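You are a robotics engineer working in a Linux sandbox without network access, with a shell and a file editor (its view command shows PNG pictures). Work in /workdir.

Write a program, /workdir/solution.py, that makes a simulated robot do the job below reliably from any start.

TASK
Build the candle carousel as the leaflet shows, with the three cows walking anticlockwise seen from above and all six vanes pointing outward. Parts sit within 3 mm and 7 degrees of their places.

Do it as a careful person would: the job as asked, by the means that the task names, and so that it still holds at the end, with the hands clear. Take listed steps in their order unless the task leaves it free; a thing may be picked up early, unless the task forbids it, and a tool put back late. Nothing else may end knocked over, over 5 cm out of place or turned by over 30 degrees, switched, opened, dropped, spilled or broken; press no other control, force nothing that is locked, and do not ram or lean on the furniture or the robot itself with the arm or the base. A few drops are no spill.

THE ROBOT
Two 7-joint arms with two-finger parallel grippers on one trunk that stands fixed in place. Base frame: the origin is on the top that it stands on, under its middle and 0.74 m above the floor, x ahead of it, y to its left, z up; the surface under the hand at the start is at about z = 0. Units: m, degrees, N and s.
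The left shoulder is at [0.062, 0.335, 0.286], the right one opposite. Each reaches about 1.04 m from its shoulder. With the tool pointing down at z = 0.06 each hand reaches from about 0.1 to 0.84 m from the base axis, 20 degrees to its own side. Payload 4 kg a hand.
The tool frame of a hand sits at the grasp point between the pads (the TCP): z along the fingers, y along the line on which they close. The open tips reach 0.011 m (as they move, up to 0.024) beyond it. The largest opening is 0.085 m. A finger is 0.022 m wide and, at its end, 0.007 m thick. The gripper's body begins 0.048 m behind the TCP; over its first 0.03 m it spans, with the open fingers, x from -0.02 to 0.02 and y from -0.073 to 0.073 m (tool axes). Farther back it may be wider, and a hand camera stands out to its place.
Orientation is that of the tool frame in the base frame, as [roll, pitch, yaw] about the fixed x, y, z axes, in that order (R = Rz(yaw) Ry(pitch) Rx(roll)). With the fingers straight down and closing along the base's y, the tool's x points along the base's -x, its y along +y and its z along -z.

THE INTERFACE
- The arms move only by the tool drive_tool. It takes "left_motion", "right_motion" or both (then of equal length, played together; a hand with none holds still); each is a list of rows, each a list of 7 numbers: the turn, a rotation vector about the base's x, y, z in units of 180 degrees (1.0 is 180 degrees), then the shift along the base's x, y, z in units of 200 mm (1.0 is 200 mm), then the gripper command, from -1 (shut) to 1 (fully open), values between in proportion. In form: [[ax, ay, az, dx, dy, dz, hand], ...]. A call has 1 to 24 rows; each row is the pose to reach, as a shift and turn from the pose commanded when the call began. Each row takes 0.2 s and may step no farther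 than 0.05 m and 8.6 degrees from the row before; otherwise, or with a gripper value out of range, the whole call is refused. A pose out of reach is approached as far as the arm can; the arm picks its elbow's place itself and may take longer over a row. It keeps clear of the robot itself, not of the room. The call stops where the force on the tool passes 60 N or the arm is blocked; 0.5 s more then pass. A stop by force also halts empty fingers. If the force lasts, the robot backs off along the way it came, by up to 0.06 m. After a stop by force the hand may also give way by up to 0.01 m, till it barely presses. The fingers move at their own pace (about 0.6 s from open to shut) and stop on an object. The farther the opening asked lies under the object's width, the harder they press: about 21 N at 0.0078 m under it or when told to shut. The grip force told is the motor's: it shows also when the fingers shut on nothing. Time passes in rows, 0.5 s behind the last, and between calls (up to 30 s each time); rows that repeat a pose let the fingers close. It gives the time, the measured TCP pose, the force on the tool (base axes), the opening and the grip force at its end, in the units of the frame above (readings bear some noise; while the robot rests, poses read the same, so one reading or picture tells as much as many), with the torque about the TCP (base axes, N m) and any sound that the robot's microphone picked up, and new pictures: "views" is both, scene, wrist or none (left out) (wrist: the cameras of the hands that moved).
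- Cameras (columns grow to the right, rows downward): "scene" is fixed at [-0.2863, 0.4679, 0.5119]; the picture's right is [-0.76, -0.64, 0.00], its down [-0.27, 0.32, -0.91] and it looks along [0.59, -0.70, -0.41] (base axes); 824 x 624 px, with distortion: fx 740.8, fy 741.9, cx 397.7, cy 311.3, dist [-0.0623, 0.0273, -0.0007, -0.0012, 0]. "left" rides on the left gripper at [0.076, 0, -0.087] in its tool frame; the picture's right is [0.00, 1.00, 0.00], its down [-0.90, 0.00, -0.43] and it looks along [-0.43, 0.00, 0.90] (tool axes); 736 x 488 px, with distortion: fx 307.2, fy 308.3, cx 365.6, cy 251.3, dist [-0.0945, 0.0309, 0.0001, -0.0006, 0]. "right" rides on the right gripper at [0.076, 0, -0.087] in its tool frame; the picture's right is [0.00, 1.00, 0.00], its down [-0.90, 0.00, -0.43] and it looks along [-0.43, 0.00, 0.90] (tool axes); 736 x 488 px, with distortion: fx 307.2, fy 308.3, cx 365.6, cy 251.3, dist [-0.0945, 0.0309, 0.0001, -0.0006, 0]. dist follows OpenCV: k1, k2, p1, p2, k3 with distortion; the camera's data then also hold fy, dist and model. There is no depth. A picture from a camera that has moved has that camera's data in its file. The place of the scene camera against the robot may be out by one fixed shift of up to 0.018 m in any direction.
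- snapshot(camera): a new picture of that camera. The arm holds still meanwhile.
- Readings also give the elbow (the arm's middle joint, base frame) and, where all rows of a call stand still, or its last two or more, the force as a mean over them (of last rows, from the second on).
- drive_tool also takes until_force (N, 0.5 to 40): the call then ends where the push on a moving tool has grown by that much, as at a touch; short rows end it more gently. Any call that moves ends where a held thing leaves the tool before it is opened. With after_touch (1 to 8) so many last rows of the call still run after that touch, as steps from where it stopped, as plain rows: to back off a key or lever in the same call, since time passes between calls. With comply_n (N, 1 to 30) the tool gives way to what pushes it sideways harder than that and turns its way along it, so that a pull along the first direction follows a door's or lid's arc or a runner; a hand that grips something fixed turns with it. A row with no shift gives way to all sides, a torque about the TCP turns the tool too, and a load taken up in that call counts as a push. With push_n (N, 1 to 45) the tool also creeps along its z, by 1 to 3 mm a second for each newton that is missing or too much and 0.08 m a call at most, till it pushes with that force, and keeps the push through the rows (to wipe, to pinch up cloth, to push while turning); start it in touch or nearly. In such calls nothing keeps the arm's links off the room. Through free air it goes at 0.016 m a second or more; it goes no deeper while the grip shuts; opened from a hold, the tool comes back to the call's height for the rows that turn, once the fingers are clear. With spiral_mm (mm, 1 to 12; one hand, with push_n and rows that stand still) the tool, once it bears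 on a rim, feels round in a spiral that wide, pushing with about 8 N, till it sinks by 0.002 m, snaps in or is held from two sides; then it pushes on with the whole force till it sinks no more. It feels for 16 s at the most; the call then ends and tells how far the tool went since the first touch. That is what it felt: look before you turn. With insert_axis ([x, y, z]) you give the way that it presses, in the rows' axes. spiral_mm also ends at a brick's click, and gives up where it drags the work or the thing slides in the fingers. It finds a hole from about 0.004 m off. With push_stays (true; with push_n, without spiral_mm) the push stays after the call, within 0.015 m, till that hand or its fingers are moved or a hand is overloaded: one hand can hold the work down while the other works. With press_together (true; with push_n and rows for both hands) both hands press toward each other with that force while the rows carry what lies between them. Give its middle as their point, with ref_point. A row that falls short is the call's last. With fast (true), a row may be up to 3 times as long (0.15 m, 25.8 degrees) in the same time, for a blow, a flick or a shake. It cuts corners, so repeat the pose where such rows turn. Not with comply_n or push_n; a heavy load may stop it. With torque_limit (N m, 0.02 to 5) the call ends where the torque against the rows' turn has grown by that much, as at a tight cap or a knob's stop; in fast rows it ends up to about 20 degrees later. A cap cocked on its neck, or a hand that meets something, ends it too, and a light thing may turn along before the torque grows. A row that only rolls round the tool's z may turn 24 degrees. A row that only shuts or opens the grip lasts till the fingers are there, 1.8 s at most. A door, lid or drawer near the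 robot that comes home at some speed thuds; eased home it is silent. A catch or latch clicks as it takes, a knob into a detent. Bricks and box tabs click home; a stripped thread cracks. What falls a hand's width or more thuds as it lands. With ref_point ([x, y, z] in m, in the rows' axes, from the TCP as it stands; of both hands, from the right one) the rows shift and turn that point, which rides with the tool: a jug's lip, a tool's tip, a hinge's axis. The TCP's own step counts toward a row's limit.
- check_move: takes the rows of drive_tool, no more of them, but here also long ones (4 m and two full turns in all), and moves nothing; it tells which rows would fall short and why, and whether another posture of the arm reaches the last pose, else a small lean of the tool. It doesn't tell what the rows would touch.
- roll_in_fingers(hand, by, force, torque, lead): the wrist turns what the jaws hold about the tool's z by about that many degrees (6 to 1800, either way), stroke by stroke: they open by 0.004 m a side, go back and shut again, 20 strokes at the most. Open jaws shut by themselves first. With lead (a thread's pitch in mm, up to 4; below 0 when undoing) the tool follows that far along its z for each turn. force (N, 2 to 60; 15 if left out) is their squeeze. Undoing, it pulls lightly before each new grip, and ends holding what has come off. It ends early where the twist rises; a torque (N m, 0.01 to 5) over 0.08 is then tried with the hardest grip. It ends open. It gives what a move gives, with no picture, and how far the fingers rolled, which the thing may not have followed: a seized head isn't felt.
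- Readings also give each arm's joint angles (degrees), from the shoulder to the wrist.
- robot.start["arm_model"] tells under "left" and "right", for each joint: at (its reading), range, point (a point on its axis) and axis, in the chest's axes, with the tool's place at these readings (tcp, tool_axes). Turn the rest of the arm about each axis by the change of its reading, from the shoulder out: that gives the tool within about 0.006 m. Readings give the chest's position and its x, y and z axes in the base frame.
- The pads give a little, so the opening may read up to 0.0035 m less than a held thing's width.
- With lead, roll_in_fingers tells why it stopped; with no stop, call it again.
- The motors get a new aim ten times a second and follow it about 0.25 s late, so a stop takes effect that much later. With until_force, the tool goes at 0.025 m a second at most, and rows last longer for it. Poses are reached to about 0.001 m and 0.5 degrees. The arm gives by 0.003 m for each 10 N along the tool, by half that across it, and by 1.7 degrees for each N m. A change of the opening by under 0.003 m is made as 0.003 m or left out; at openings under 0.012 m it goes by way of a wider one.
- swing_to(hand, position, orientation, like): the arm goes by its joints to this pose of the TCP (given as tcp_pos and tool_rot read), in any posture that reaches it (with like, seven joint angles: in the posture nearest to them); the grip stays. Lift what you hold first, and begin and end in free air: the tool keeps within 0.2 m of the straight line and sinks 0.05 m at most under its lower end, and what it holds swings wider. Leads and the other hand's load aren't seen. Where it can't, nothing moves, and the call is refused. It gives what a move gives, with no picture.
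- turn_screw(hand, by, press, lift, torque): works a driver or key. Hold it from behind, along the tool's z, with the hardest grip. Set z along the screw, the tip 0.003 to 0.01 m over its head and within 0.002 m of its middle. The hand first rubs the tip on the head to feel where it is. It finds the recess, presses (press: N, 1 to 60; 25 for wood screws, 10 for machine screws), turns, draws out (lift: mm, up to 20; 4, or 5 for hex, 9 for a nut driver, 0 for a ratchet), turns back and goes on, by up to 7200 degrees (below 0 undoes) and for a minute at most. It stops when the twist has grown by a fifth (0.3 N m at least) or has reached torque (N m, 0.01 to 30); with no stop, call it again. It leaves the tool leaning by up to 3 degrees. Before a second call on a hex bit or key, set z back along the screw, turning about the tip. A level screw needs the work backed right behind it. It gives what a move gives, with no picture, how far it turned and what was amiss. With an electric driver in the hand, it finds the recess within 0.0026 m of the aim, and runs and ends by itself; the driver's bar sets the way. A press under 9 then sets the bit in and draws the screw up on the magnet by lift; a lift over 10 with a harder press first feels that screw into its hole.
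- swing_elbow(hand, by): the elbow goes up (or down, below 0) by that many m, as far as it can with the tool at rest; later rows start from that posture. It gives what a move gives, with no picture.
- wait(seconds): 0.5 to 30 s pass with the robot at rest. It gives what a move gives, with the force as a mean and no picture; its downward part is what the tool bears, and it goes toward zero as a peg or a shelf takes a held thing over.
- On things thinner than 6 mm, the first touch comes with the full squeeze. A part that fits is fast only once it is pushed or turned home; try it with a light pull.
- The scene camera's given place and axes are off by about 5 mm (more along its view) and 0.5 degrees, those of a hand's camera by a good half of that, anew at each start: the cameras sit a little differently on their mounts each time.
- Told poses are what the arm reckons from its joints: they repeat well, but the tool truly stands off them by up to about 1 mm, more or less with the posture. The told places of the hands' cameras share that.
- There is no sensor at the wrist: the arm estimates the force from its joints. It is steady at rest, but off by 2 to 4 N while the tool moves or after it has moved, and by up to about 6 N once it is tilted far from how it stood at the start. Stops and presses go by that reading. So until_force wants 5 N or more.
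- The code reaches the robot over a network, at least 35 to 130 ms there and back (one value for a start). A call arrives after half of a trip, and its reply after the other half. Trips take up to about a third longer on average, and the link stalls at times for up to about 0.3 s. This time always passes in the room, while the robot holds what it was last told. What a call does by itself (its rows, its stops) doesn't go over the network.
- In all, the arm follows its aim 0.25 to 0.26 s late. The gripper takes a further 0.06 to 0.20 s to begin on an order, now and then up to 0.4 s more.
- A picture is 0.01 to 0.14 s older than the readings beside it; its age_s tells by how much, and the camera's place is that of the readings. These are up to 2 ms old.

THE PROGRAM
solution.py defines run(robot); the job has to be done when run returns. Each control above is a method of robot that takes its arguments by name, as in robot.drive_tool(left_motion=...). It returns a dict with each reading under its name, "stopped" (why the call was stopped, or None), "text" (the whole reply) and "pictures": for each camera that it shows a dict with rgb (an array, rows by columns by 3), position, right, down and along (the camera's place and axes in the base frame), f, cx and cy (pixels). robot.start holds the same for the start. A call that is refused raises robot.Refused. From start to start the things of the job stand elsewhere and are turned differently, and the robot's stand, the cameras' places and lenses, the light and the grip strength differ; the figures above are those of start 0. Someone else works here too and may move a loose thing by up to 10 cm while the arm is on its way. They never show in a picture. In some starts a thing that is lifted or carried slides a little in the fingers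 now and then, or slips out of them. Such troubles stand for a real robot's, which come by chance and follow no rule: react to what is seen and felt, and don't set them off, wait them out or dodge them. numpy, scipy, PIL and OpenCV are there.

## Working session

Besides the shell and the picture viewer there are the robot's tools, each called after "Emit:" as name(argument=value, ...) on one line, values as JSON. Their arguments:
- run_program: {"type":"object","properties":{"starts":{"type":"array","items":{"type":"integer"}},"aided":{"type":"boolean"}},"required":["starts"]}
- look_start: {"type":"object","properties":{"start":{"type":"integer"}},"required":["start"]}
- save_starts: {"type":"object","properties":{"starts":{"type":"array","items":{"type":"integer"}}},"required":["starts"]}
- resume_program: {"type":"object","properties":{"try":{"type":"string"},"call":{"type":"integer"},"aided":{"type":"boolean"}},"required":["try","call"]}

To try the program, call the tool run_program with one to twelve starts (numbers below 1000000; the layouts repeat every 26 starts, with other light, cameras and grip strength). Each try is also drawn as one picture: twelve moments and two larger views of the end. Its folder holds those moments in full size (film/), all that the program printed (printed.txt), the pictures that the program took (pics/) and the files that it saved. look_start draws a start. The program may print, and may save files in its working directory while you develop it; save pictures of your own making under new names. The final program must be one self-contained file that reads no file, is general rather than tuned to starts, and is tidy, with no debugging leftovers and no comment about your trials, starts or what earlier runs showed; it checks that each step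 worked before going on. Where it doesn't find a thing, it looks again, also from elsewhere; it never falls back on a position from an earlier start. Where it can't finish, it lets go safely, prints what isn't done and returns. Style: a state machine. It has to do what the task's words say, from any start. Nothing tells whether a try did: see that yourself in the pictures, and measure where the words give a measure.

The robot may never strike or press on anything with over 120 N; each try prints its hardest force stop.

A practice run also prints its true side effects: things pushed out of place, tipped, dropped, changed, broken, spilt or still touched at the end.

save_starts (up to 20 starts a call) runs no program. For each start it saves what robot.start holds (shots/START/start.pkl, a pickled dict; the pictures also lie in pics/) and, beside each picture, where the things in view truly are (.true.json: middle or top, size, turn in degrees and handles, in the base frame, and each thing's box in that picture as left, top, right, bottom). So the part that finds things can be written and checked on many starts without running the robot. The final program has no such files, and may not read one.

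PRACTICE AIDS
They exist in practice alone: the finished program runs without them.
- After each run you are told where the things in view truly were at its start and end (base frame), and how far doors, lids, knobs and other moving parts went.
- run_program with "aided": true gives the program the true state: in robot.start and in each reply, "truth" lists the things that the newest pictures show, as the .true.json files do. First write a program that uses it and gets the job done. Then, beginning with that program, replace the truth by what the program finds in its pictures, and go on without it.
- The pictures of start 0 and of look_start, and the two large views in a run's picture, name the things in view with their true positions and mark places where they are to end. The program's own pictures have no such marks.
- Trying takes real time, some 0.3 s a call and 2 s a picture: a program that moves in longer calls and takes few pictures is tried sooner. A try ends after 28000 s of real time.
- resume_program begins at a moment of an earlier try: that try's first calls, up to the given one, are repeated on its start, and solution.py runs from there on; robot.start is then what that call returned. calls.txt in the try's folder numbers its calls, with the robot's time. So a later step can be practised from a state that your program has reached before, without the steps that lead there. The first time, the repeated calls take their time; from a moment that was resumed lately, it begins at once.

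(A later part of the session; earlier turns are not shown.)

Emit:
run_program(starts=[26,27,30,32,34,35,36,37,42,47,49,31])

```text
start 26: the program ran to its end; ended at 2865 s after 1385 calls; force stops 0; side effects: none; picture: runs/017_start26/film.png
truly, at the start (base frame, m): carousel base middle [0.292, -0.096, 0.009], turned -92.0 degrees; carousel platter middle [0.295, 0.171, 0.084], turned -106.0 degrees; wooden cow middle [0.391, -0.397, 0.02], turned 27.0 degrees; wooden cow middle [0.168, -0.295, 0.016], turned -176.0 degrees; wooden cow middle [0.353, 0.017, 0.007], turned -49.0 degrees; carousel pillar middle [0.41, -0.244, 0.082], turned -90.0 degrees; carousel candle middle [0.233, -0.302, 0.045], turned -90.0 degrees; carousel pillar middle [0.41, -0.3, 0.082], turned -90.0 degrees; carousel candle middle [0.293, -0.302, 0.045], turned -90.0 degrees; carousel crossbar middle [0.338, 0.145, 0.006], turned -80.0 degrees; carousel hub middle [0.106, -0.078, 0.013], turned -100.0 degrees; carousel vane middle [0.444, 0.142, 0.029], turned 0.0 degrees; carousel vane middle [0.426, 0.218, 0.01], turned -169.0 degrees; carousel vane middle [0.439, -0.034, 0.029], turned -169.0 degrees; carousel vane middle [0.183, -0.119, 0.01], turned 76.0 degrees; carousel vane middle [0.443, -0.11, 0.029], turned 0.0 degrees
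truly, at the end (base frame, m): carousel base middle [0.292, -0.096, 0.009], turned -92.0 degrees; carousel platter middle [0.292, -0.096, 0.087], turned -153.0 degrees; wooden cow middle [0.277, -0.07, 0.044], turned -152.0 degrees; wooden cow middle [0.277, -0.123, 0.044], turned -33.0 degrees; wooden cow middle [0.323, -0.097, 0.044], turned 89.0 degrees; carousel pillar middle [0.289, -0.165, 0.076], turned -93.0 degrees; carousel candle middle [0.223, -0.094, 0.039], turned -123.0 degrees; carousel candle middle [0.361, -0.099, 0.039], turned 58.0 degrees; carousel crossbar middle [0.292, -0.096, 0.139], turned -92.0 degrees; carousel hub middle [0.292, -0.096, 0.167], turned -94.0 degrees; carousel vane middle [0.245, -0.119, 0.183], turned -154.0 degrees; carousel vane middle [0.296, -0.043, 0.183], turned 86.0 degrees; carousel vane middle [0.249, -0.066, 0.183], turned 146.0 degrees; carousel vane middle [0.288, -0.149, 0.183], turned -94.0 degrees; carousel vane middle [0.336, -0.126, 0.183], turned -34.0 degrees; carousel vane middle [0.34, -0.073, 0.183], turned 26.0 degrees
Setback: the cow cannot be made out.
Setback: swing_to was refused: it found no way there; nothing moved.
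Setback: swing_to was refused: it found no way there; nothing moved.
Setback: swing_to was refused: it found no way there; nothing moved.
Setback: swing_to was refused: it found no way there; nothing moved.
Setback: the cow is not where it was expected.
Setback: the crossbar cannot be made out.
The carousel is built.
built 16 troubles 7 calls 1377 real 3707

start 27: the program ran to its end; ended at 2774 s after 1384 calls; force stops 0; side effects: none; picture: runs/017_start27/film.png
truly, at the start (base frame, m): carousel base middle [0.282, -0.08, 0.009], turned -90.0 degrees; carousel platter middle [0.32, 0.11, 0.077], turned -58.0 degrees; wooden cow middle [0.338, -0.182, 0.016], turned 161.0 degrees; wooden cow middle [0.211, -0.211, 0.02], turned -163.0 degrees; wooden cow middle [0.36, -0.401, 0.02], turned 25.0 degrees; carousel pillar middle [0.436, -0.27, 0.082], turned -85.0 degrees; carousel candle middle [0.297, -0.298, 0.045], turned -90.0 degrees; carousel pillar middle [0.442, -0.326, 0.082], turned -85.0 degrees; carousel candle middle [0.357, -0.298, 0.045], turned -90.0 degrees; carousel crossbar middle [0.439, 0.231, 0.006], turned 32.0 degrees; carousel hub middle [0.146, 0.043, 0.013], turned -74.0 degrees; carousel vane middle [0.476, 0.22, 0.017], turned -43.0 degrees; carousel vane middle [0.377, -0.036, 0.007], turned 88.0 degrees; carousel vane middle [0.16, 0.182, 0.01], turned 87.0 degrees; carousel vane middle [0.443, -0.047, 0.029], turned 0.0 degrees; carousel vane middle [0.443, -0.11, 0.029], turned 0.0 degrees
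truly, at the end (base frame, m): carousel base middle [0.282, -0.08, 0.009], turned -90.0 degrees; carousel platter middle [0.282, -0.081, 0.087], turned -90.0 degrees; wooden cow middle [0.298, -0.107, 0.044], turned 30.0 degrees; wooden cow middle [0.297, -0.053, 0.044], turned 150.0 degrees; wooden cow middle [0.251, -0.082, 0.044], turned -90.0 degrees; carousel pillar middle [0.282, -0.011, 0.076], turned 5.0 degrees; carousel candle middle [0.351, -0.08, 0.039], turned -33.0 degrees; carousel pillar middle [0.282, -0.15, 0.076], turned -26.0 degrees; carousel candle middle [0.213, -0.081, 0.039], turned -119.0 degrees; carousel crossbar middle [0.282, -0.081, 0.139], turned 90.0 degrees; carousel hub middle [0.282, -0.081, 0.167], turned -29.0 degrees; carousel vane middle [0.282, -0.028, 0.183], turned 91.0 degrees; carousel vane middle [0.283, -0.134, 0.183], turned -89.0 degrees; carousel vane middle [0.236, -0.055, 0.183], turned 151.0 degrees; carousel vane middle [0.328, -0.107, 0.183], turned -29.0 degrees; carousel vane middle [0.237, -0.108, 0.183], turned -149.0 degrees
Setback: the left hand shut to 0 mm instead of 42.
Setback: swing_to was refused: it found no way there; nothing moved.
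Setback: the right hand shut to 15 mm instead of 10.
Setback: the right hand shut to 15 mm instead of 10.
Setback: the right hand shut to 15 mm instead of 10.
Setback: swing_to was refused: it found no way there; nothing moved.
The carousel is built.
built 16 troubles 6 calls 1374 real 3678

start 30: the program ran to its end; ended at 1915 s after 777 calls; force stops 0; side effects: none; picture: runs/017_start30/film.png
truly, at the start (base frame, m): carousel base middle [0.232, -0.13, 0.009], turned -90.0 degrees; carousel platter middle [0.171, 0.128, 0.083], turned 139.0 degrees; wooden cow middle [0.13, -0.234, 0.007], turned -51.0 degrees; wooden cow middle [0.152, -0.278, 0.02], turned -28.0 degrees; wooden cow middle [0.307, -0.236, 0.007], turned 78.0 degrees; carousel pillar middle [0.39, -0.344, 0.082], turned -100.0 degrees; carousel candle middle [0.237, -0.367, 0.045], turned -91.0 degrees; carousel pillar middle [0.38, -0.4, 0.082], turned -100.0 degrees; carousel candle middle [0.297, -0.369, 0.045], turned -91.0 degrees; carousel crossbar middle [0.303, 0.14, 0.006], turned -107.0 degrees; carousel hub middle [0.08, -0.143, 0.013], turned -141.0 degrees; carousel vane middle [0.413, 0.151, 0.01], turned 164.0 degrees; carousel vane middle [0.304, 0.139, 0.017], turned -1.0 degrees; carousel vane middle [0.33, 0.097, 0.023], turned -17.0 degrees; carousel vane middle [0.393, -0.097, 0.029], turned 0.0 degrees; carousel vane middle [0.302, -0.034, 0.01], turned -12.0 degrees
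truly, at the end (base frame, m): carousel base middle [0.183, -0.205, 0.009], turned -84.0 degrees; carousel platter middle [0.183, -0.205, 0.087], turned 92.0 degrees; wooden cow middle [0.088, -0.261, 0.007], turned -72.0 degrees; wooden cow middle [0.136, -0.311, 0.007], turned -50.0 degrees; wooden cow middle [0.307, -0.236, 0.007], turned 78.0 degrees; carousel pillar middle [0.39, -0.344, 0.082], turned -100.0 degrees; carousel candle middle [0.244, -0.383, 0.045], turned -85.0 degrees; carousel pillar middle [0.38, -0.4, 0.082], turned -100.0 degrees; carousel candle middle [0.304, -0.377, 0.045], turned -85.0 degrees; carousel crossbar middle [0.303, 0.14, 0.006], turned -107.0 degrees; carousel hub middle [0.08, -0.143, 0.013], turned -141.0 degrees; carousel vane middle [0.413, 0.151, 0.01], turned 164.0 degrees; carousel vane middle [0.304, 0.139, 0.017], turned -1.0 degrees; carousel vane middle [0.33, 0.097, 0.023], turned -17.0 degrees; carousel vane middle [0.393, -0.097, 0.029], turned 0.0 degrees; carousel vane middle [0.433, 0.248, 0.01], turned 45.0 degrees
Setback: swing_to was refused: it found no way there; nothing moved.
Setback: swing_to was refused: it found no way there; nothing moved.
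Setback: swing_to was refused: it found no way there; nothing moved.
Setback: swing_to was refused: it found no way there; nothing moved.
Setback: swing_to was refused: it found no way there; nothing moved.
Setback: swing_to was refused: it found no way there; nothing moved.
Setback: swing_to was refused: it found no way there; nothing moved.
Setback: swing_to was refused: it found no way there; nothing moved.
Setback: swing_to was refused: it found no way there; nothing moved.
Setback: swing_to was refused: it found no way there; nothing moved.
Setback: the left hand shut to 0 mm instead of 42.
Setback: the left hand shut to 0 mm instead of 42.
Not built in: 3 x cow, 2 x pillar, 2 x candle, 1 x crossbar, 1 x hub, 6 x vane
built 1 troubles 12 calls 750 real 1921

start 32: the program ran to its end; ended at 2954 s after 1475 calls; force stops 0; side effects: none; picture: runs/017_start32/film.png
truly, at the start (base frame, m): carousel base middle [0.282, -0.13, 0.009], turned -90.0 degrees; carousel platter middle [0.228, 0.164, 0.091], turned -169.0 degrees; wooden cow middle [0.139, -0.221, 0.02], turned 38.0 degrees; wooden cow middle [0.309, -0.406, 0.02], turned 1.0 degrees; wooden cow middle [0.221, -0.374, 0.02], turned -151.0 degrees; carousel pillar middle [0.436, -0.348, 0.082], turned -74.0 degrees; carousel candle middle [0.297, -0.348, 0.045], turned -90.0 degrees; carousel pillar middle [0.451, -0.402, 0.082], turned -74.0 degrees; carousel candle middle [0.357, -0.348, 0.045], turned -90.0 degrees; carousel crossbar middle [0.401, 0.148, 0.006], turned 4.0 degrees; carousel hub middle [0.119, 0.008, 0.013], turned 10.0 degrees; carousel vane middle [0.434, 0.139, 0.02], turned -115.0 degrees; carousel vane middle [0.303, -0.028, 0.007], turned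 -32.0 degrees; carousel vane middle [0.398, -0.171, 0.03], turned 10.0 degrees; carousel vane middle [0.341, 0.056, 0.009], turned -17.0 degrees; carousel vane middle [0.155, -0.153, 0.01], turned -72.0 degrees
truly, at the end (base frame, m): carousel base middle [0.282, -0.13, 0.009], turned -90.0 degrees; carousel platter middle [0.282, -0.13, 0.087], turned -151.0 degrees; wooden cow middle [0.268, -0.157, 0.044], turned -31.0 degrees; wooden cow middle [0.313, -0.13, 0.044], turned 89.0 degrees; wooden cow middle [0.267, -0.104, 0.044], turned -151.0 degrees; carousel pillar middle [0.282, -0.061, 0.076], turned 78.0 degrees; carousel candle middle [0.213, -0.13, 0.039], turned -148.0 degrees; carousel pillar middle [0.282, -0.199, 0.076], turned -15.0 degrees; carousel candle middle [0.351, -0.13, 0.039], turned -126.0 degrees; carousel crossbar middle [0.282, -0.13, 0.139], turned -90.0 degrees; carousel hub middle [0.283, -0.13, 0.167], turned 85.0 degrees; carousel vane middle [0.235, -0.152, 0.183], turned -155.0 degrees; carousel vane middle [0.239, -0.1, 0.183], turned 145.0 degrees; carousel vane middle [0.326, -0.16, 0.183], turned -35.0 degrees; carousel vane middle [0.278, -0.183, 0.183], turned -95.0 degrees; carousel vane middle [0.287, -0.077, 0.183], turned 85.0 degrees
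Setback: swing_to was refused: it found no way there; nothing moved.
Setback: swing_to was refused: it found no way there; nothing moved.
Setback: the candle cannot be made out.
Setback: the candle cannot be made out.
Setback: the candle does not sit in its place.
Setback: the vane cannot be made out.
Setback: swing_to was refused: it found no way there; nothing moved.
Setback: the left hand shut to 15 mm instead of 10.
The carousel is built.
built 16 troubles 8 calls 1466 real 3990

start 34: the program ran to its end; ended at 1835 s after 1003 calls; force stops 0; side effects: none; picture: runs/017_start34/film.png
truly, at the start (base frame, m): carousel base middle [0.282, -0.08, 0.009], turned -90.0 degrees; carousel platter middle [0.247, 0.164, 0.081], turned -5.0 degrees; wooden cow middle [0.123, -0.068, 0.02], turned -12.0 degrees; wooden cow middle [0.363, -0.148, 0.02], turned 119.0 degrees; wooden cow middle [0.369, -0.356, 0.02], turned -106.0 degrees; carousel pillar middle [0.429, -0.264, 0.082], turned -86.0 degrees; carousel candle middle [0.265, -0.296, 0.045], turned -90.0 degrees; carousel pillar middle [0.433, -0.32, 0.082], turned -86.0 degrees; carousel candle middle [0.325, -0.297, 0.045], turned -90.0 degrees; carousel crossbar middle [0.398, 0.214, 0.006], turned -170.0 degrees; carousel hub middle [0.131, 0.035, 0.013], turned -172.0 degrees; carousel vane middle [0.444, 0.142, 0.029], turned 0.0 degrees; carousel vane middle [0.375, 0.054, 0.007], turned -113.0 degrees; carousel vane middle [0.356, 0.259, 0.01], turned 8.0 degrees; carousel vane middle [0.392, -0.045, 0.019], turned -36.0 degrees; carousel vane middle [0.136, -0.198, 0.01], turned -149.0 degrees
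truly, at the end (base frame, m): carousel base middle [0.282, -0.08, 0.009], turned -90.0 degrees; carousel platter middle [0.282, -0.08, 0.087], turned -29.0 degrees; wooden cow middle [0.268, -0.107, 0.044], turned -29.0 degrees; wooden cow middle [0.265, -0.054, 0.044], turned -149.0 degrees; wooden cow middle [0.313, -0.078, 0.044], turned 91.0 degrees; carousel pillar middle [0.282, -0.011, 0.076], turned -116.0 degrees; carousel candle middle [0.351, -0.08, 0.039], turned 60.0 degrees; carousel pillar middle [0.282, -0.149, 0.076], turned 64.0 degrees; carousel candle middle [0.213, -0.08, 0.039], turned -91.0 degrees; carousel crossbar middle [0.282, -0.08, 0.139], turned -90.0 degrees; carousel hub middle [0.282, -0.08, 0.167], turned -151.0 degrees; carousel vane middle [0.329, -0.054, 0.183], turned 29.0 degrees; carousel vane middle [0.236, -0.105, 0.183], turned -151.0 degrees; carousel vane middle [0.284, -0.027, 0.183], turned 89.0 degrees; carousel vane middle [0.237, -0.052, 0.183], turned 149.0 degrees; carousel vane middle [0.281, -0.133, 0.183], turned -91.0 degrees
The carousel is built.
built 16 troubles 0 calls 1002 real 2784

start 35: the program ran to its end; ended at 2573 s after 1284 calls; force stops 0; side effects: none; picture: runs/017_start35/film.png
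truly, at the start (base frame, m): carousel base middle [0.282, -0.08, 0.009], turned -90.0 degrees; carousel platter middle [0.31, 0.099, 0.083], turned -76.0 degrees; wooden cow middle [0.155, -0.071, 0.02], turned 55.0 degrees; wooden cow middle [0.097, -0.07, 0.02], turned -160.0 degrees; wooden cow middle [0.367, -0.347, 0.02], turned 5.0 degrees; carousel pillar middle [0.437, -0.255, 0.082], turned -84.0 degrees; carousel candle middle [0.301, -0.322, 0.045], turned -87.0 degrees; carousel pillar middle [0.443, -0.311, 0.082], turned -84.0 degrees; carousel candle middle [0.361, -0.319, 0.045], turned -87.0 degrees; carousel crossbar middle [0.322, 0.132, 0.006], turned -83.0 degrees; carousel hub middle [0.132, 0.019, 0.013], turned -147.0 degrees; carousel vane middle [0.172, 0.174, 0.009], turned -165.0 degrees; carousel vane middle [0.426, 0.256, 0.01], turned 48.0 degrees; carousel vane middle [0.419, 0.015, 0.029], turned 12.0 degrees; carousel vane middle [0.379, -0.112, 0.011], turned 78.0 degrees; carousel vane middle [0.185, -0.265, 0.01], turned 176.0 degrees
truly, at the end (base frame, m): carousel base middle [0.281, -0.079, 0.009], turned -90.0 degrees; carousel platter middle [0.281, -0.079, 0.087], turned -90.0 degrees; wooden cow middle [0.25, -0.08, 0.044], turned -90.0 degrees; wooden cow middle [0.295, -0.052, 0.044], turned 150.0 degrees; wooden cow middle [0.298, -0.105, 0.044], turned 31.0 degrees; carousel pillar middle [0.281, -0.148, 0.076], turned -84.0 degrees; carousel candle middle [0.212, -0.079, 0.039], turned -147.0 degrees; carousel pillar middle [0.281, -0.01, 0.076], turned 36.0 degrees; carousel candle middle [0.35, -0.079, 0.039], turned 2.0 degrees; carousel crossbar middle [0.281, -0.079, 0.139], turned 90.0 degrees; carousel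 hub middle [0.281, -0.079, 0.167], turned -150.0 degrees; carousel vane middle [0.327, -0.105, 0.183], turned -30.0 degrees; carousel vane middle [0.281, -0.132, 0.183], turned -90.0 degrees; carousel vane middle [0.326, -0.052, 0.183], turned 30.0 degrees; carousel vane middle [0.235, -0.106, 0.183], turned -150.0 degrees; carousel vane middle [0.235, -0.053, 0.183], turned 150.0 degrees
Setback: the vane is not where it was expected.
Setback: the cow cannot be made out.
Setback: the cow cannot be made out.
Setback: swing_to was refused: it found no way there; nothing moved.
The carousel is built.
built 16 troubles 4 calls 1280 real 3445

start 36: the program ran to its end; ended at 3011 s after 1478 calls; force stops 0; side effects: none; picture: runs/017_start36/film.png
truly, at the start (base frame, m): carousel base middle [0.258, -0.196, 0.009], turned -88.0 degrees; carousel platter middle [0.297, -0.027, 0.088], turned 29.0 degrees; wooden cow middle [0.157, -0.249, 0.02], turned 175.0 degrees; wooden cow middle [0.449, -0.498, 0.02], turned -120.0 degrees; wooden cow middle [0.513, -0.452, 0.02], turned -147.0 degrees; carousel pillar middle [0.444, -0.363, 0.082], turned -84.0 degrees; carousel candle middle [0.297, -0.398, 0.045], turned -90.0 degrees; carousel pillar middle [0.45, -0.419, 0.082], turned -84.0 degrees; carousel candle middle [0.357, -0.398, 0.045], turned -90.0 degrees; carousel crossbar middle [0.335, 0.026, 0.006], turned -96.0 degrees; carousel hub middle [0.086, -0.075, 0.013], turned 27.0 degrees; carousel vane middle [0.478, 0.107, 0.01], turned 159.0 degrees; carousel vane middle [0.221, 0.109, 0.017], turned 139.0 degrees; carousel vane middle [0.413, -0.049, 0.029], turned -37.0 degrees; carousel vane middle [0.443, -0.147, 0.029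], turned 0.0 degrees; carousel vane middle [0.334, -0.206, 0.023], turned 121.0 degrees
truly, at the end (base frame, m): carousel base middle [0.258, -0.196, 0.009], turned -88.0 degrees; carousel platter middle [0.258, -0.196, 0.087], turned -29.0 degrees; wooden cow middle [0.289, -0.195, 0.044], turned 90.0 degrees; wooden cow middle [0.244, -0.224, 0.044], turned -29.0 degrees; wooden cow middle [0.241, -0.171, 0.044], turned -149.0 degrees; carousel pillar middle [0.256, -0.128, 0.076], turned 12.0 degrees; carousel candle middle [0.189, -0.199, 0.039], turned -54.0 degrees; carousel pillar middle [0.26, -0.265, 0.076], turned 144.0 degrees; carousel candle middle [0.327, -0.194, 0.039], turned 2.0 degrees; carousel crossbar middle [0.259, -0.196, 0.139], turned 92.0 degrees; carousel hub middle [0.258, -0.196, 0.167], turned 155.0 degrees; carousel vane middle [0.254, -0.143, 0.183], turned 95.0 degrees; carousel vane middle [0.211, -0.173, 0.183], turned 155.0 degrees; carousel vane middle [0.263, -0.249, 0.183], turned -85.0 degrees; carousel vane middle [0.302, -0.166, 0.183], turned 35.0 degrees; carousel vane middle [0.306, -0.219, 0.183], turned -25.0 degrees
Setback: the cow slipped in the right hand.
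Setback: the left hand met something.
Setback: the hub slipped in the left hand.
Setback: the vane cannot be made out.
Setback: the vane cannot be made out.
Setback: the vane cannot be made out.
Setback: the vane cannot be made out.
The carousel is built.
built 16 troubles 7 calls 1474 real 3774

start 37: the program ran to its end; ended at 2425 s after 1182 calls; force stops 0; side effects: none; picture: runs/017_start37/film.png
truly, at the start (base frame, m): carousel base middle [0.264, -0.089, 0.009], turned -89.0 degrees; carousel platter middle [0.235, 0.201, 0.091], turned 68.0 degrees; wooden cow middle [0.213, -0.344, 0.02], turned -154.0 degrees; wooden cow middle [0.39, -0.373, 0.02], turned 170.0 degrees; wooden cow middle [0.505, -0.331, 0.02], turned -108.0 degrees; carousel pillar middle [0.427, -0.258, 0.082], turned -87.0 degrees; carousel candle middle [0.292, -0.326, 0.045], turned -89.0 degrees; carousel pillar middle [0.429, -0.314, 0.082], turned -87.0 degrees; carousel candle middle [0.352, -0.324, 0.045], turned -89.0 degrees; carousel crossbar middle [0.339, 0.113, 0.006], turned -88.0 degrees; carousel hub middle [0.124, 0.075, 0.013], turned -146.0 degrees; carousel vane middle [0.462, 0.205, 0.01], turned -95.0 degrees; carousel vane middle [0.15, -0.032, 0.007], turned -175.0 degrees; carousel vane middle [0.36, 0.182, 0.011], turned 161.0 degrees; carousel vane middle [0.373, 0.068, 0.007], turned 68.0 degrees; carousel vane middle [0.4, -0.066, 0.029], turned -79.0 degrees
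truly, at the end (base frame, m): carousel base middle [0.265, -0.089, 0.009], turned -90.0 degrees; carousel platter middle [0.265, -0.09, 0.087], turned 90.0 degrees; wooden cow middle [0.295, -0.088, 0.044], turned 90.0 degrees; wooden cow middle [0.25, -0.117, 0.044], turned -29.0 degrees; wooden cow middle [0.248, -0.064, 0.044], turned -150.0 degrees; carousel pillar middle [0.265, -0.159, 0.076], turned -89.0 degrees; carousel candle middle [0.334, -0.089, 0.039], turned -58.0 degrees; carousel pillar middle [0.264, -0.021, 0.076], turned -86.0 degrees; carousel candle middle [0.196, -0.09, 0.039], turned 145.0 degrees; carousel crossbar middle [0.265, -0.09, 0.139], turned -89.0 degrees; carousel hub middle [0.265, -0.09, 0.167], turned -143.0 degrees; carousel vane middle [0.313, -0.111, 0.183], turned -23.0 degrees; carousel vane middle [0.259, -0.037, 0.183], turned 97.0 degrees; carousel vane middle [0.216, -0.069, 0.183], turned 157.0 degrees; carousel vane middle [0.222, -0.121, 0.183], turned -143.0 degrees; carousel vane middle [0.271, -0.142, 0.183], turned -83.0 degrees
The carousel is built.
built 16 troubles 0 calls 1181 real 3399

start 42: the program ran to its end; ended at 3039 s after 1460 calls; force stops 0; side effects: none; picture: runs/017_start42/film.png
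truly, at the start (base frame, m): carousel base middle [0.282, -0.08, 0.009], turned -90.0 degrees; carousel platter middle [0.277, 0.199, 0.082], turned -3.0 degrees; wooden cow middle [0.244, -0.248, 0.02], turned -89.0 degrees; wooden cow middle [0.307, -0.176, 0.02], turned -155.0 degrees; wooden cow middle [0.428, -0.369, 0.02], turned 17.0 degrees; carousel pillar middle [0.436, -0.239, 0.082], turned -83.0 degrees; carousel candle middle [0.297, -0.298, 0.045], turned -90.0 degrees; carousel pillar middle [0.442, -0.295, 0.082], turned -83.0 degrees; carousel candle middle [0.357, -0.298, 0.045], turned -90.0 degrees; carousel crossbar middle [0.448, 0.222, 0.006], turned -8.0 degrees; carousel hub middle [0.124, -0.065, 0.013], turned -115.0 degrees; carousel vane middle [0.359, 0.178, 0.01], turned 73.0 degrees; carousel vane middle [0.451, 0.196, 0.013], turned -48.0 degrees; carousel vane middle [0.325, -0.003, 0.014], turned -159.0 degrees; carousel vane middle [0.176, -0.137, 0.009], turned 98.0 degrees; carousel vane middle [0.384, -0.12, 0.018], turned 32.0 degrees
truly, at the end (base frame, m): carousel base middle [0.28, -0.079, 0.009], turned -90.0 degrees; carousel platter middle [0.28, -0.079, 0.087], turned -60.0 degrees; wooden cow middle [0.254, -0.095, 0.044], turned -60.0 degrees; wooden cow middle [0.279, -0.048, 0.044], turned 180.0 degrees; wooden cow middle [0.308, -0.094, 0.044], turned 59.0 degrees; carousel pillar middle [0.28, -0.148, 0.076], turned -25.0 degrees; carousel candle middle [0.211, -0.079, 0.039], turned -121.0 degrees; carousel pillar middle [0.28, -0.01, 0.076], turned -24.0 degrees; carousel candle middle [0.349, -0.079, 0.039], turned -148.0 degrees; carousel crossbar middle [0.28, -0.079, 0.139], turned -90.0 degrees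; carousel hub middle [0.28, -0.079, 0.167], turned -91.0 degrees; carousel vane middle [0.279, -0.132, 0.183], turned -91.0 degrees; carousel vane middle [0.234, -0.104, 0.183], turned -151.0 degrees; carousel vane middle [0.327, -0.053, 0.183], turned 29.0 degrees; carousel vane middle [0.235, -0.052, 0.183], turned 149.0 degrees; carousel vane middle [0.281, -0.026, 0.183], turned 89.0 degrees
Setback: the right hand met something.
Setback: the crossbar slipped in the right hand.
Setback: the vane slipped in the left hand.
Setback: the vane slipped in the left hand.
The carousel is built.
built 16 troubles 4 calls 1457 real 3910

start 47: the program did not end by itself; ended at 998 s after 524 calls; force stops 0; side effects: mill post is still touched; picture: runs/017_start47/film.png
truly, at the start (base frame, m): carousel base middle [0.282, -0.08, 0.009], turned -90.0 degrees; carousel platter middle [0.184, 0.087, 0.093], turned -71.0 degrees; wooden cow middle [0.228, -0.255, 0.02], turned 22.0 degrees; wooden cow middle [0.256, -0.322, 0.02], turned 28.0 degrees; wooden cow middle [0.451, -0.371, 0.02], turned -171.0 degrees; carousel pillar middle [0.454, -0.265, 0.082], turned -95.0 degrees; carousel candle middle [0.307, -0.314, 0.045], turned -88.0 degrees; carousel pillar middle [0.45, -0.321, 0.082], turned -95.0 degrees; carousel candle middle [0.367, -0.311, 0.045], turned -88.0 degrees; carousel crossbar middle [0.321, 0.142, 0.006], turned -94.0 degrees; carousel hub middle [0.13, -0.06, 0.013], turned -176.0 degrees; carousel vane middle [0.383, 0.239, 0.007], turned 168.0 degrees; carousel vane middle [0.401, 0.174, 0.01], turned 11.0 degrees; carousel vane middle [0.362, -0.156, 0.009], turned -141.0 degrees; carousel vane middle [0.484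, 0.232, 0.01], turned 86.0 degrees; carousel vane middle [0.184, -0.192, 0.01], turned -176.0 degrees
truly, at the end (base frame, m): carousel base middle [0.282, -0.08, 0.009], turned -90.0 degrees; carousel platter middle [0.282, -0.08, 0.087], turned -90.0 degrees; wooden cow middle [0.298, -0.106, 0.044], turned 30.0 degrees; wooden cow middle [0.251, -0.081, 0.044], turned -90.0 degrees; wooden cow middle [0.451, -0.371, 0.02], turned -171.0 degrees; carousel pillar middle [0.454, -0.266, 0.082], turned -95.0 degrees; carousel candle middle [0.307, -0.314, 0.045], turned -88.0 degrees; carousel pillar middle [0.45, -0.321, 0.112], turned -95.0 degrees; carousel candle middle [0.367, -0.311, 0.045], turned -88.0 degrees; carousel crossbar middle [0.321, 0.142, 0.006], turned -94.0 degrees; carousel hub middle [0.13, -0.06, 0.013], turned -176.0 degrees; carousel vane middle [0.383, 0.239, 0.007], turned 168.0 degrees; carousel vane middle [0.401, 0.174, 0.01], turned 11.0 degrees; carousel vane middle [0.362, -0.156, 0.009], turned -141.0 degrees; carousel vane middle [0.484, 0.232, 0.01], turned 86.0 degrees; carousel vane middle [0.184, -0.192, 0.01], turned -176.0 degrees
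Setback: the platter slipped in the left hand.
Setback: the cow slipped in the left hand.
Setback: the cow cannot be made out.
Setback: the cow cannot be made out.
Setback: the cow cannot be made out.
Setback: the cow cannot be made out.

start 49: the program ran to its end; ended at 2805 s after 1558 calls; force stops 0; side effects: none; picture: runs/017_start49/film.png
truly, at the start (base frame, m): carousel base middle [0.282, -0.18, 0.009], turned -90.0 degrees; carousel platter middle [0.183, 0.087, 0.091], turned -7.0 degrees; wooden cow middle [0.281, -0.437, 0.02], turned -17.0 degrees; wooden cow middle [0.519, -0.445, 0.02], turned 121.0 degrees; wooden cow middle [0.165, -0.089, 0.02], turned 178.0 degrees; carousel pillar middle [0.449, -0.33, 0.082], turned -95.0 degrees; carousel candle middle [0.297, -0.398, 0.045], turned -90.0 degrees; carousel pillar middle [0.444, -0.386, 0.082], turned -95.0 degrees; carousel candle middle [0.357, -0.398, 0.045], turned -90.0 degrees; carousel crossbar middle [0.328, 0.015, 0.006], turned 97.0 degrees; carousel hub middle [0.041, -0.155, 0.013], turned -107.0 degrees; carousel vane middle [0.428, -0.016, 0.029], turned 173.0 degrees; carousel vane middle [0.437, -0.076, 0.029], turned 179.0 degrees; carousel vane middle [0.206, -0.227, 0.014], turned 2.0 degrees; carousel vane middle [0.32, -0.112, 0.023], turned 179.0 degrees; carousel vane middle [0.445, -0.493, 0.01], turned -124.0 degrees
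truly, at the end (base frame, m): carousel base middle [0.282, -0.18, 0.009], turned -90.0 degrees; carousel platter middle [0.282, -0.18, 0.087], turned -29.0 degrees; wooden cow middle [0.266, -0.154, 0.044], turned -149.0 degrees; wooden cow middle [0.268, -0.208, 0.044], turned -30.0 degrees; wooden cow middle [0.313, -0.179, 0.044], turned 91.0 degrees; carousel pillar middle [0.282, -0.111, 0.076], turned 176.0 degrees; carousel candle middle [0.213, -0.181, 0.039], turned -55.0 degrees; carousel pillar middle [0.282, -0.249, 0.076], turned -156.0 degrees; carousel candle middle [0.351, -0.18, 0.039], turned 61.0 degrees; carousel crossbar middle [0.282, -0.181, 0.139], turned 90.0 degrees; carousel hub middle [0.282, -0.18, 0.167], turned -87.0 degrees; carousel vane middle [0.285, -0.233, 0.183], turned -87.0 degrees; carousel vane middle [0.235, -0.156, 0.183], turned 153.0 degrees; carousel vane middle [0.238, -0.209, 0.183], turned -147.0 degrees; carousel vane middle [0.329, -0.204, 0.183], turned -27.0 degrees; carousel vane middle [0.279, -0.127, 0.183], turned 93.0 degrees
Setback: swing_to was refused: it found no way there; nothing moved.
Setback: swing_to was refused: it found no way there; nothing moved.
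Setback: swing_to was refused: it found no way there; nothing moved.
Setback: swing_to was refused: it found no way there; nothing moved.
Setback: the candle does not go in.
Setback: the vane does not sit in its place.
Setback: swing_to was refused: it found no way there; nothing moved.
The carousel is built.
built 16 troubles 7 calls 1548 real 3727

start 31: the program ran to its end; ended at 2007 s after 1071 calls; force stops 0; side effects: none; picture: runs/017_start31/film.png
truly, at the start (base frame, m): carousel base middle [0.282, -0.08, 0.009], turned -90.0 degrees; carousel platter middle [0.117, 0.162, 0.077], turned -116.0 degrees; wooden cow middle [0.229, -0.302, 0.02], turned -143.0 degrees; wooden cow middle [0.473, -0.385, 0.02], turned -128.0 degrees; wooden cow middle [0.194, -0.121, 0.02], turned 118.0 degrees; carousel pillar middle [0.434, -0.251, 0.082], turned -88.0 degrees; carousel candle middle [0.297, -0.298, 0.045], turned -90.0 degrees; carousel pillar middle [0.436, -0.306, 0.082], turned -88.0 degrees; carousel candle middle [0.357, -0.298, 0.045], turned -90.0 degrees; carousel crossbar middle [0.337, 0.163, 0.006], turned -102.0 degrees; carousel hub middle [0.095, -0.025, 0.013], turned 174.0 degrees; carousel vane middle [0.462, 0.2, 0.01], turned -164.0 degrees; carousel vane middle [0.252, -0.034, 0.023], turned -77.0 degrees; carousel vane middle [0.444, 0.016, 0.029], turned 0.0 degrees; carousel vane middle [0.443, -0.047, 0.029], turned 0.0 degrees; carousel vane middle [0.421, -0.152, 0.029], turned 15.0 degrees
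truly, at the end (base frame, m): carousel base middle [0.282, -0.08, 0.009], turned -90.0 degrees; carousel platter middle [0.282, -0.081, 0.087], turned 30.0 degrees; wooden cow middle [0.252, -0.082, 0.044], turned -90.0 degrees; wooden cow middle [0.297, -0.053, 0.044], turned 151.0 degrees; wooden cow middle [0.299, -0.107, 0.044], turned 29.0 degrees; carousel pillar middle [0.282, -0.149, 0.076], turned -119.0 degrees; carousel candle middle [0.213, -0.08, 0.039], turned -61.0 degrees; carousel pillar middle [0.282, -0.011, 0.076], turned 62.0 degrees; carousel candle middle [0.352, -0.081, 0.039], turned -31.0 degrees; carousel crossbar middle [0.283, -0.081, 0.139], turned 90.0 degrees; carousel hub middle [0.283, -0.08, 0.167], turned -150.0 degrees; carousel vane middle [0.283, -0.027, 0.183], turned 90.0 degrees; carousel vane middle [0.328, -0.107, 0.183], turned -30.0 degrees; carousel vane middle [0.237, -0.054, 0.183], turned 150.0 degrees; carousel vane middle [0.328, -0.054, 0.183], turned 30.0 degrees; carousel vane middle [0.282, -0.133, 0.183], turned -90.0 degrees
Setback: the cow cannot be made out.
The carousel is built.
built 16 troubles 1 calls 1071 real 2965
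```

```bash
cd /workdir; ls runs/017_start47 | grep -v "snap\|state"; tail -n 12 runs/017_start47/printed.txt; tail -n 8 runs/017_start47/log.txt | cut -c1-200; tail -n 4 runs/017_start47/calls.txt | cut -c1-250; du -sh runs; df -h /workdir | tail -n 1
```

```text
calls.pkl
calls.txt
film
film.png
log.txt
pics
printed.txt
solution.py
Setback: the platter slipped in the left hand.
Setback: the cow slipped in the left hand.
Setback: the cow cannot be made out.
Setback: the cow cannot be made out.
Setback: the cow cannot be made out.
Setback: the cow cannot be made out.
[508 964s 1108r] RELEASE 
[512 968s 1115r]   measure 2 cow (-0.1 0.1 -0.2 / 0.9 -0.1 -0.8) s0.71/c0.39 parent (-0.1 -0.2 0.1 / -0.0 0.0 -1.1) s0.86 | off (0.2 -0.1 0.3 / 0.9 -0.4 -0.5)
[512 968s 1115r] CHOOSE 
[512 968s 1142r] PICK right pillar ASIDE at [ 449.76 -321.86   82.06] up[ 0. -0.  1.] cost 0.34 w18 o32 z[ 0.  0. -1.] x[-1.  0.  0.] tip[ 0.  0. 95.]
[519 992s 1154r]   sight pillar (0.2 0.6 -0.1 / 0.1 -0.1 0.3) s0.80/c0.93
[523 998s 1157r] EXAMINE 
[524 998s 1159r]   measure 1 pillar (-0.3 -0.6 0.2 / 0.2 0.2 -0.4) s0.79/c0.74
[524 998s 1159r] LAY_DOWN 
521 995.6 s drive_tool
522 997.0 s drive_tool
523 998.2 s drive_tool
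524 998.3 s snapshot
9.4G	runs
/dev/vda        252G   11G   71G  14% /
```

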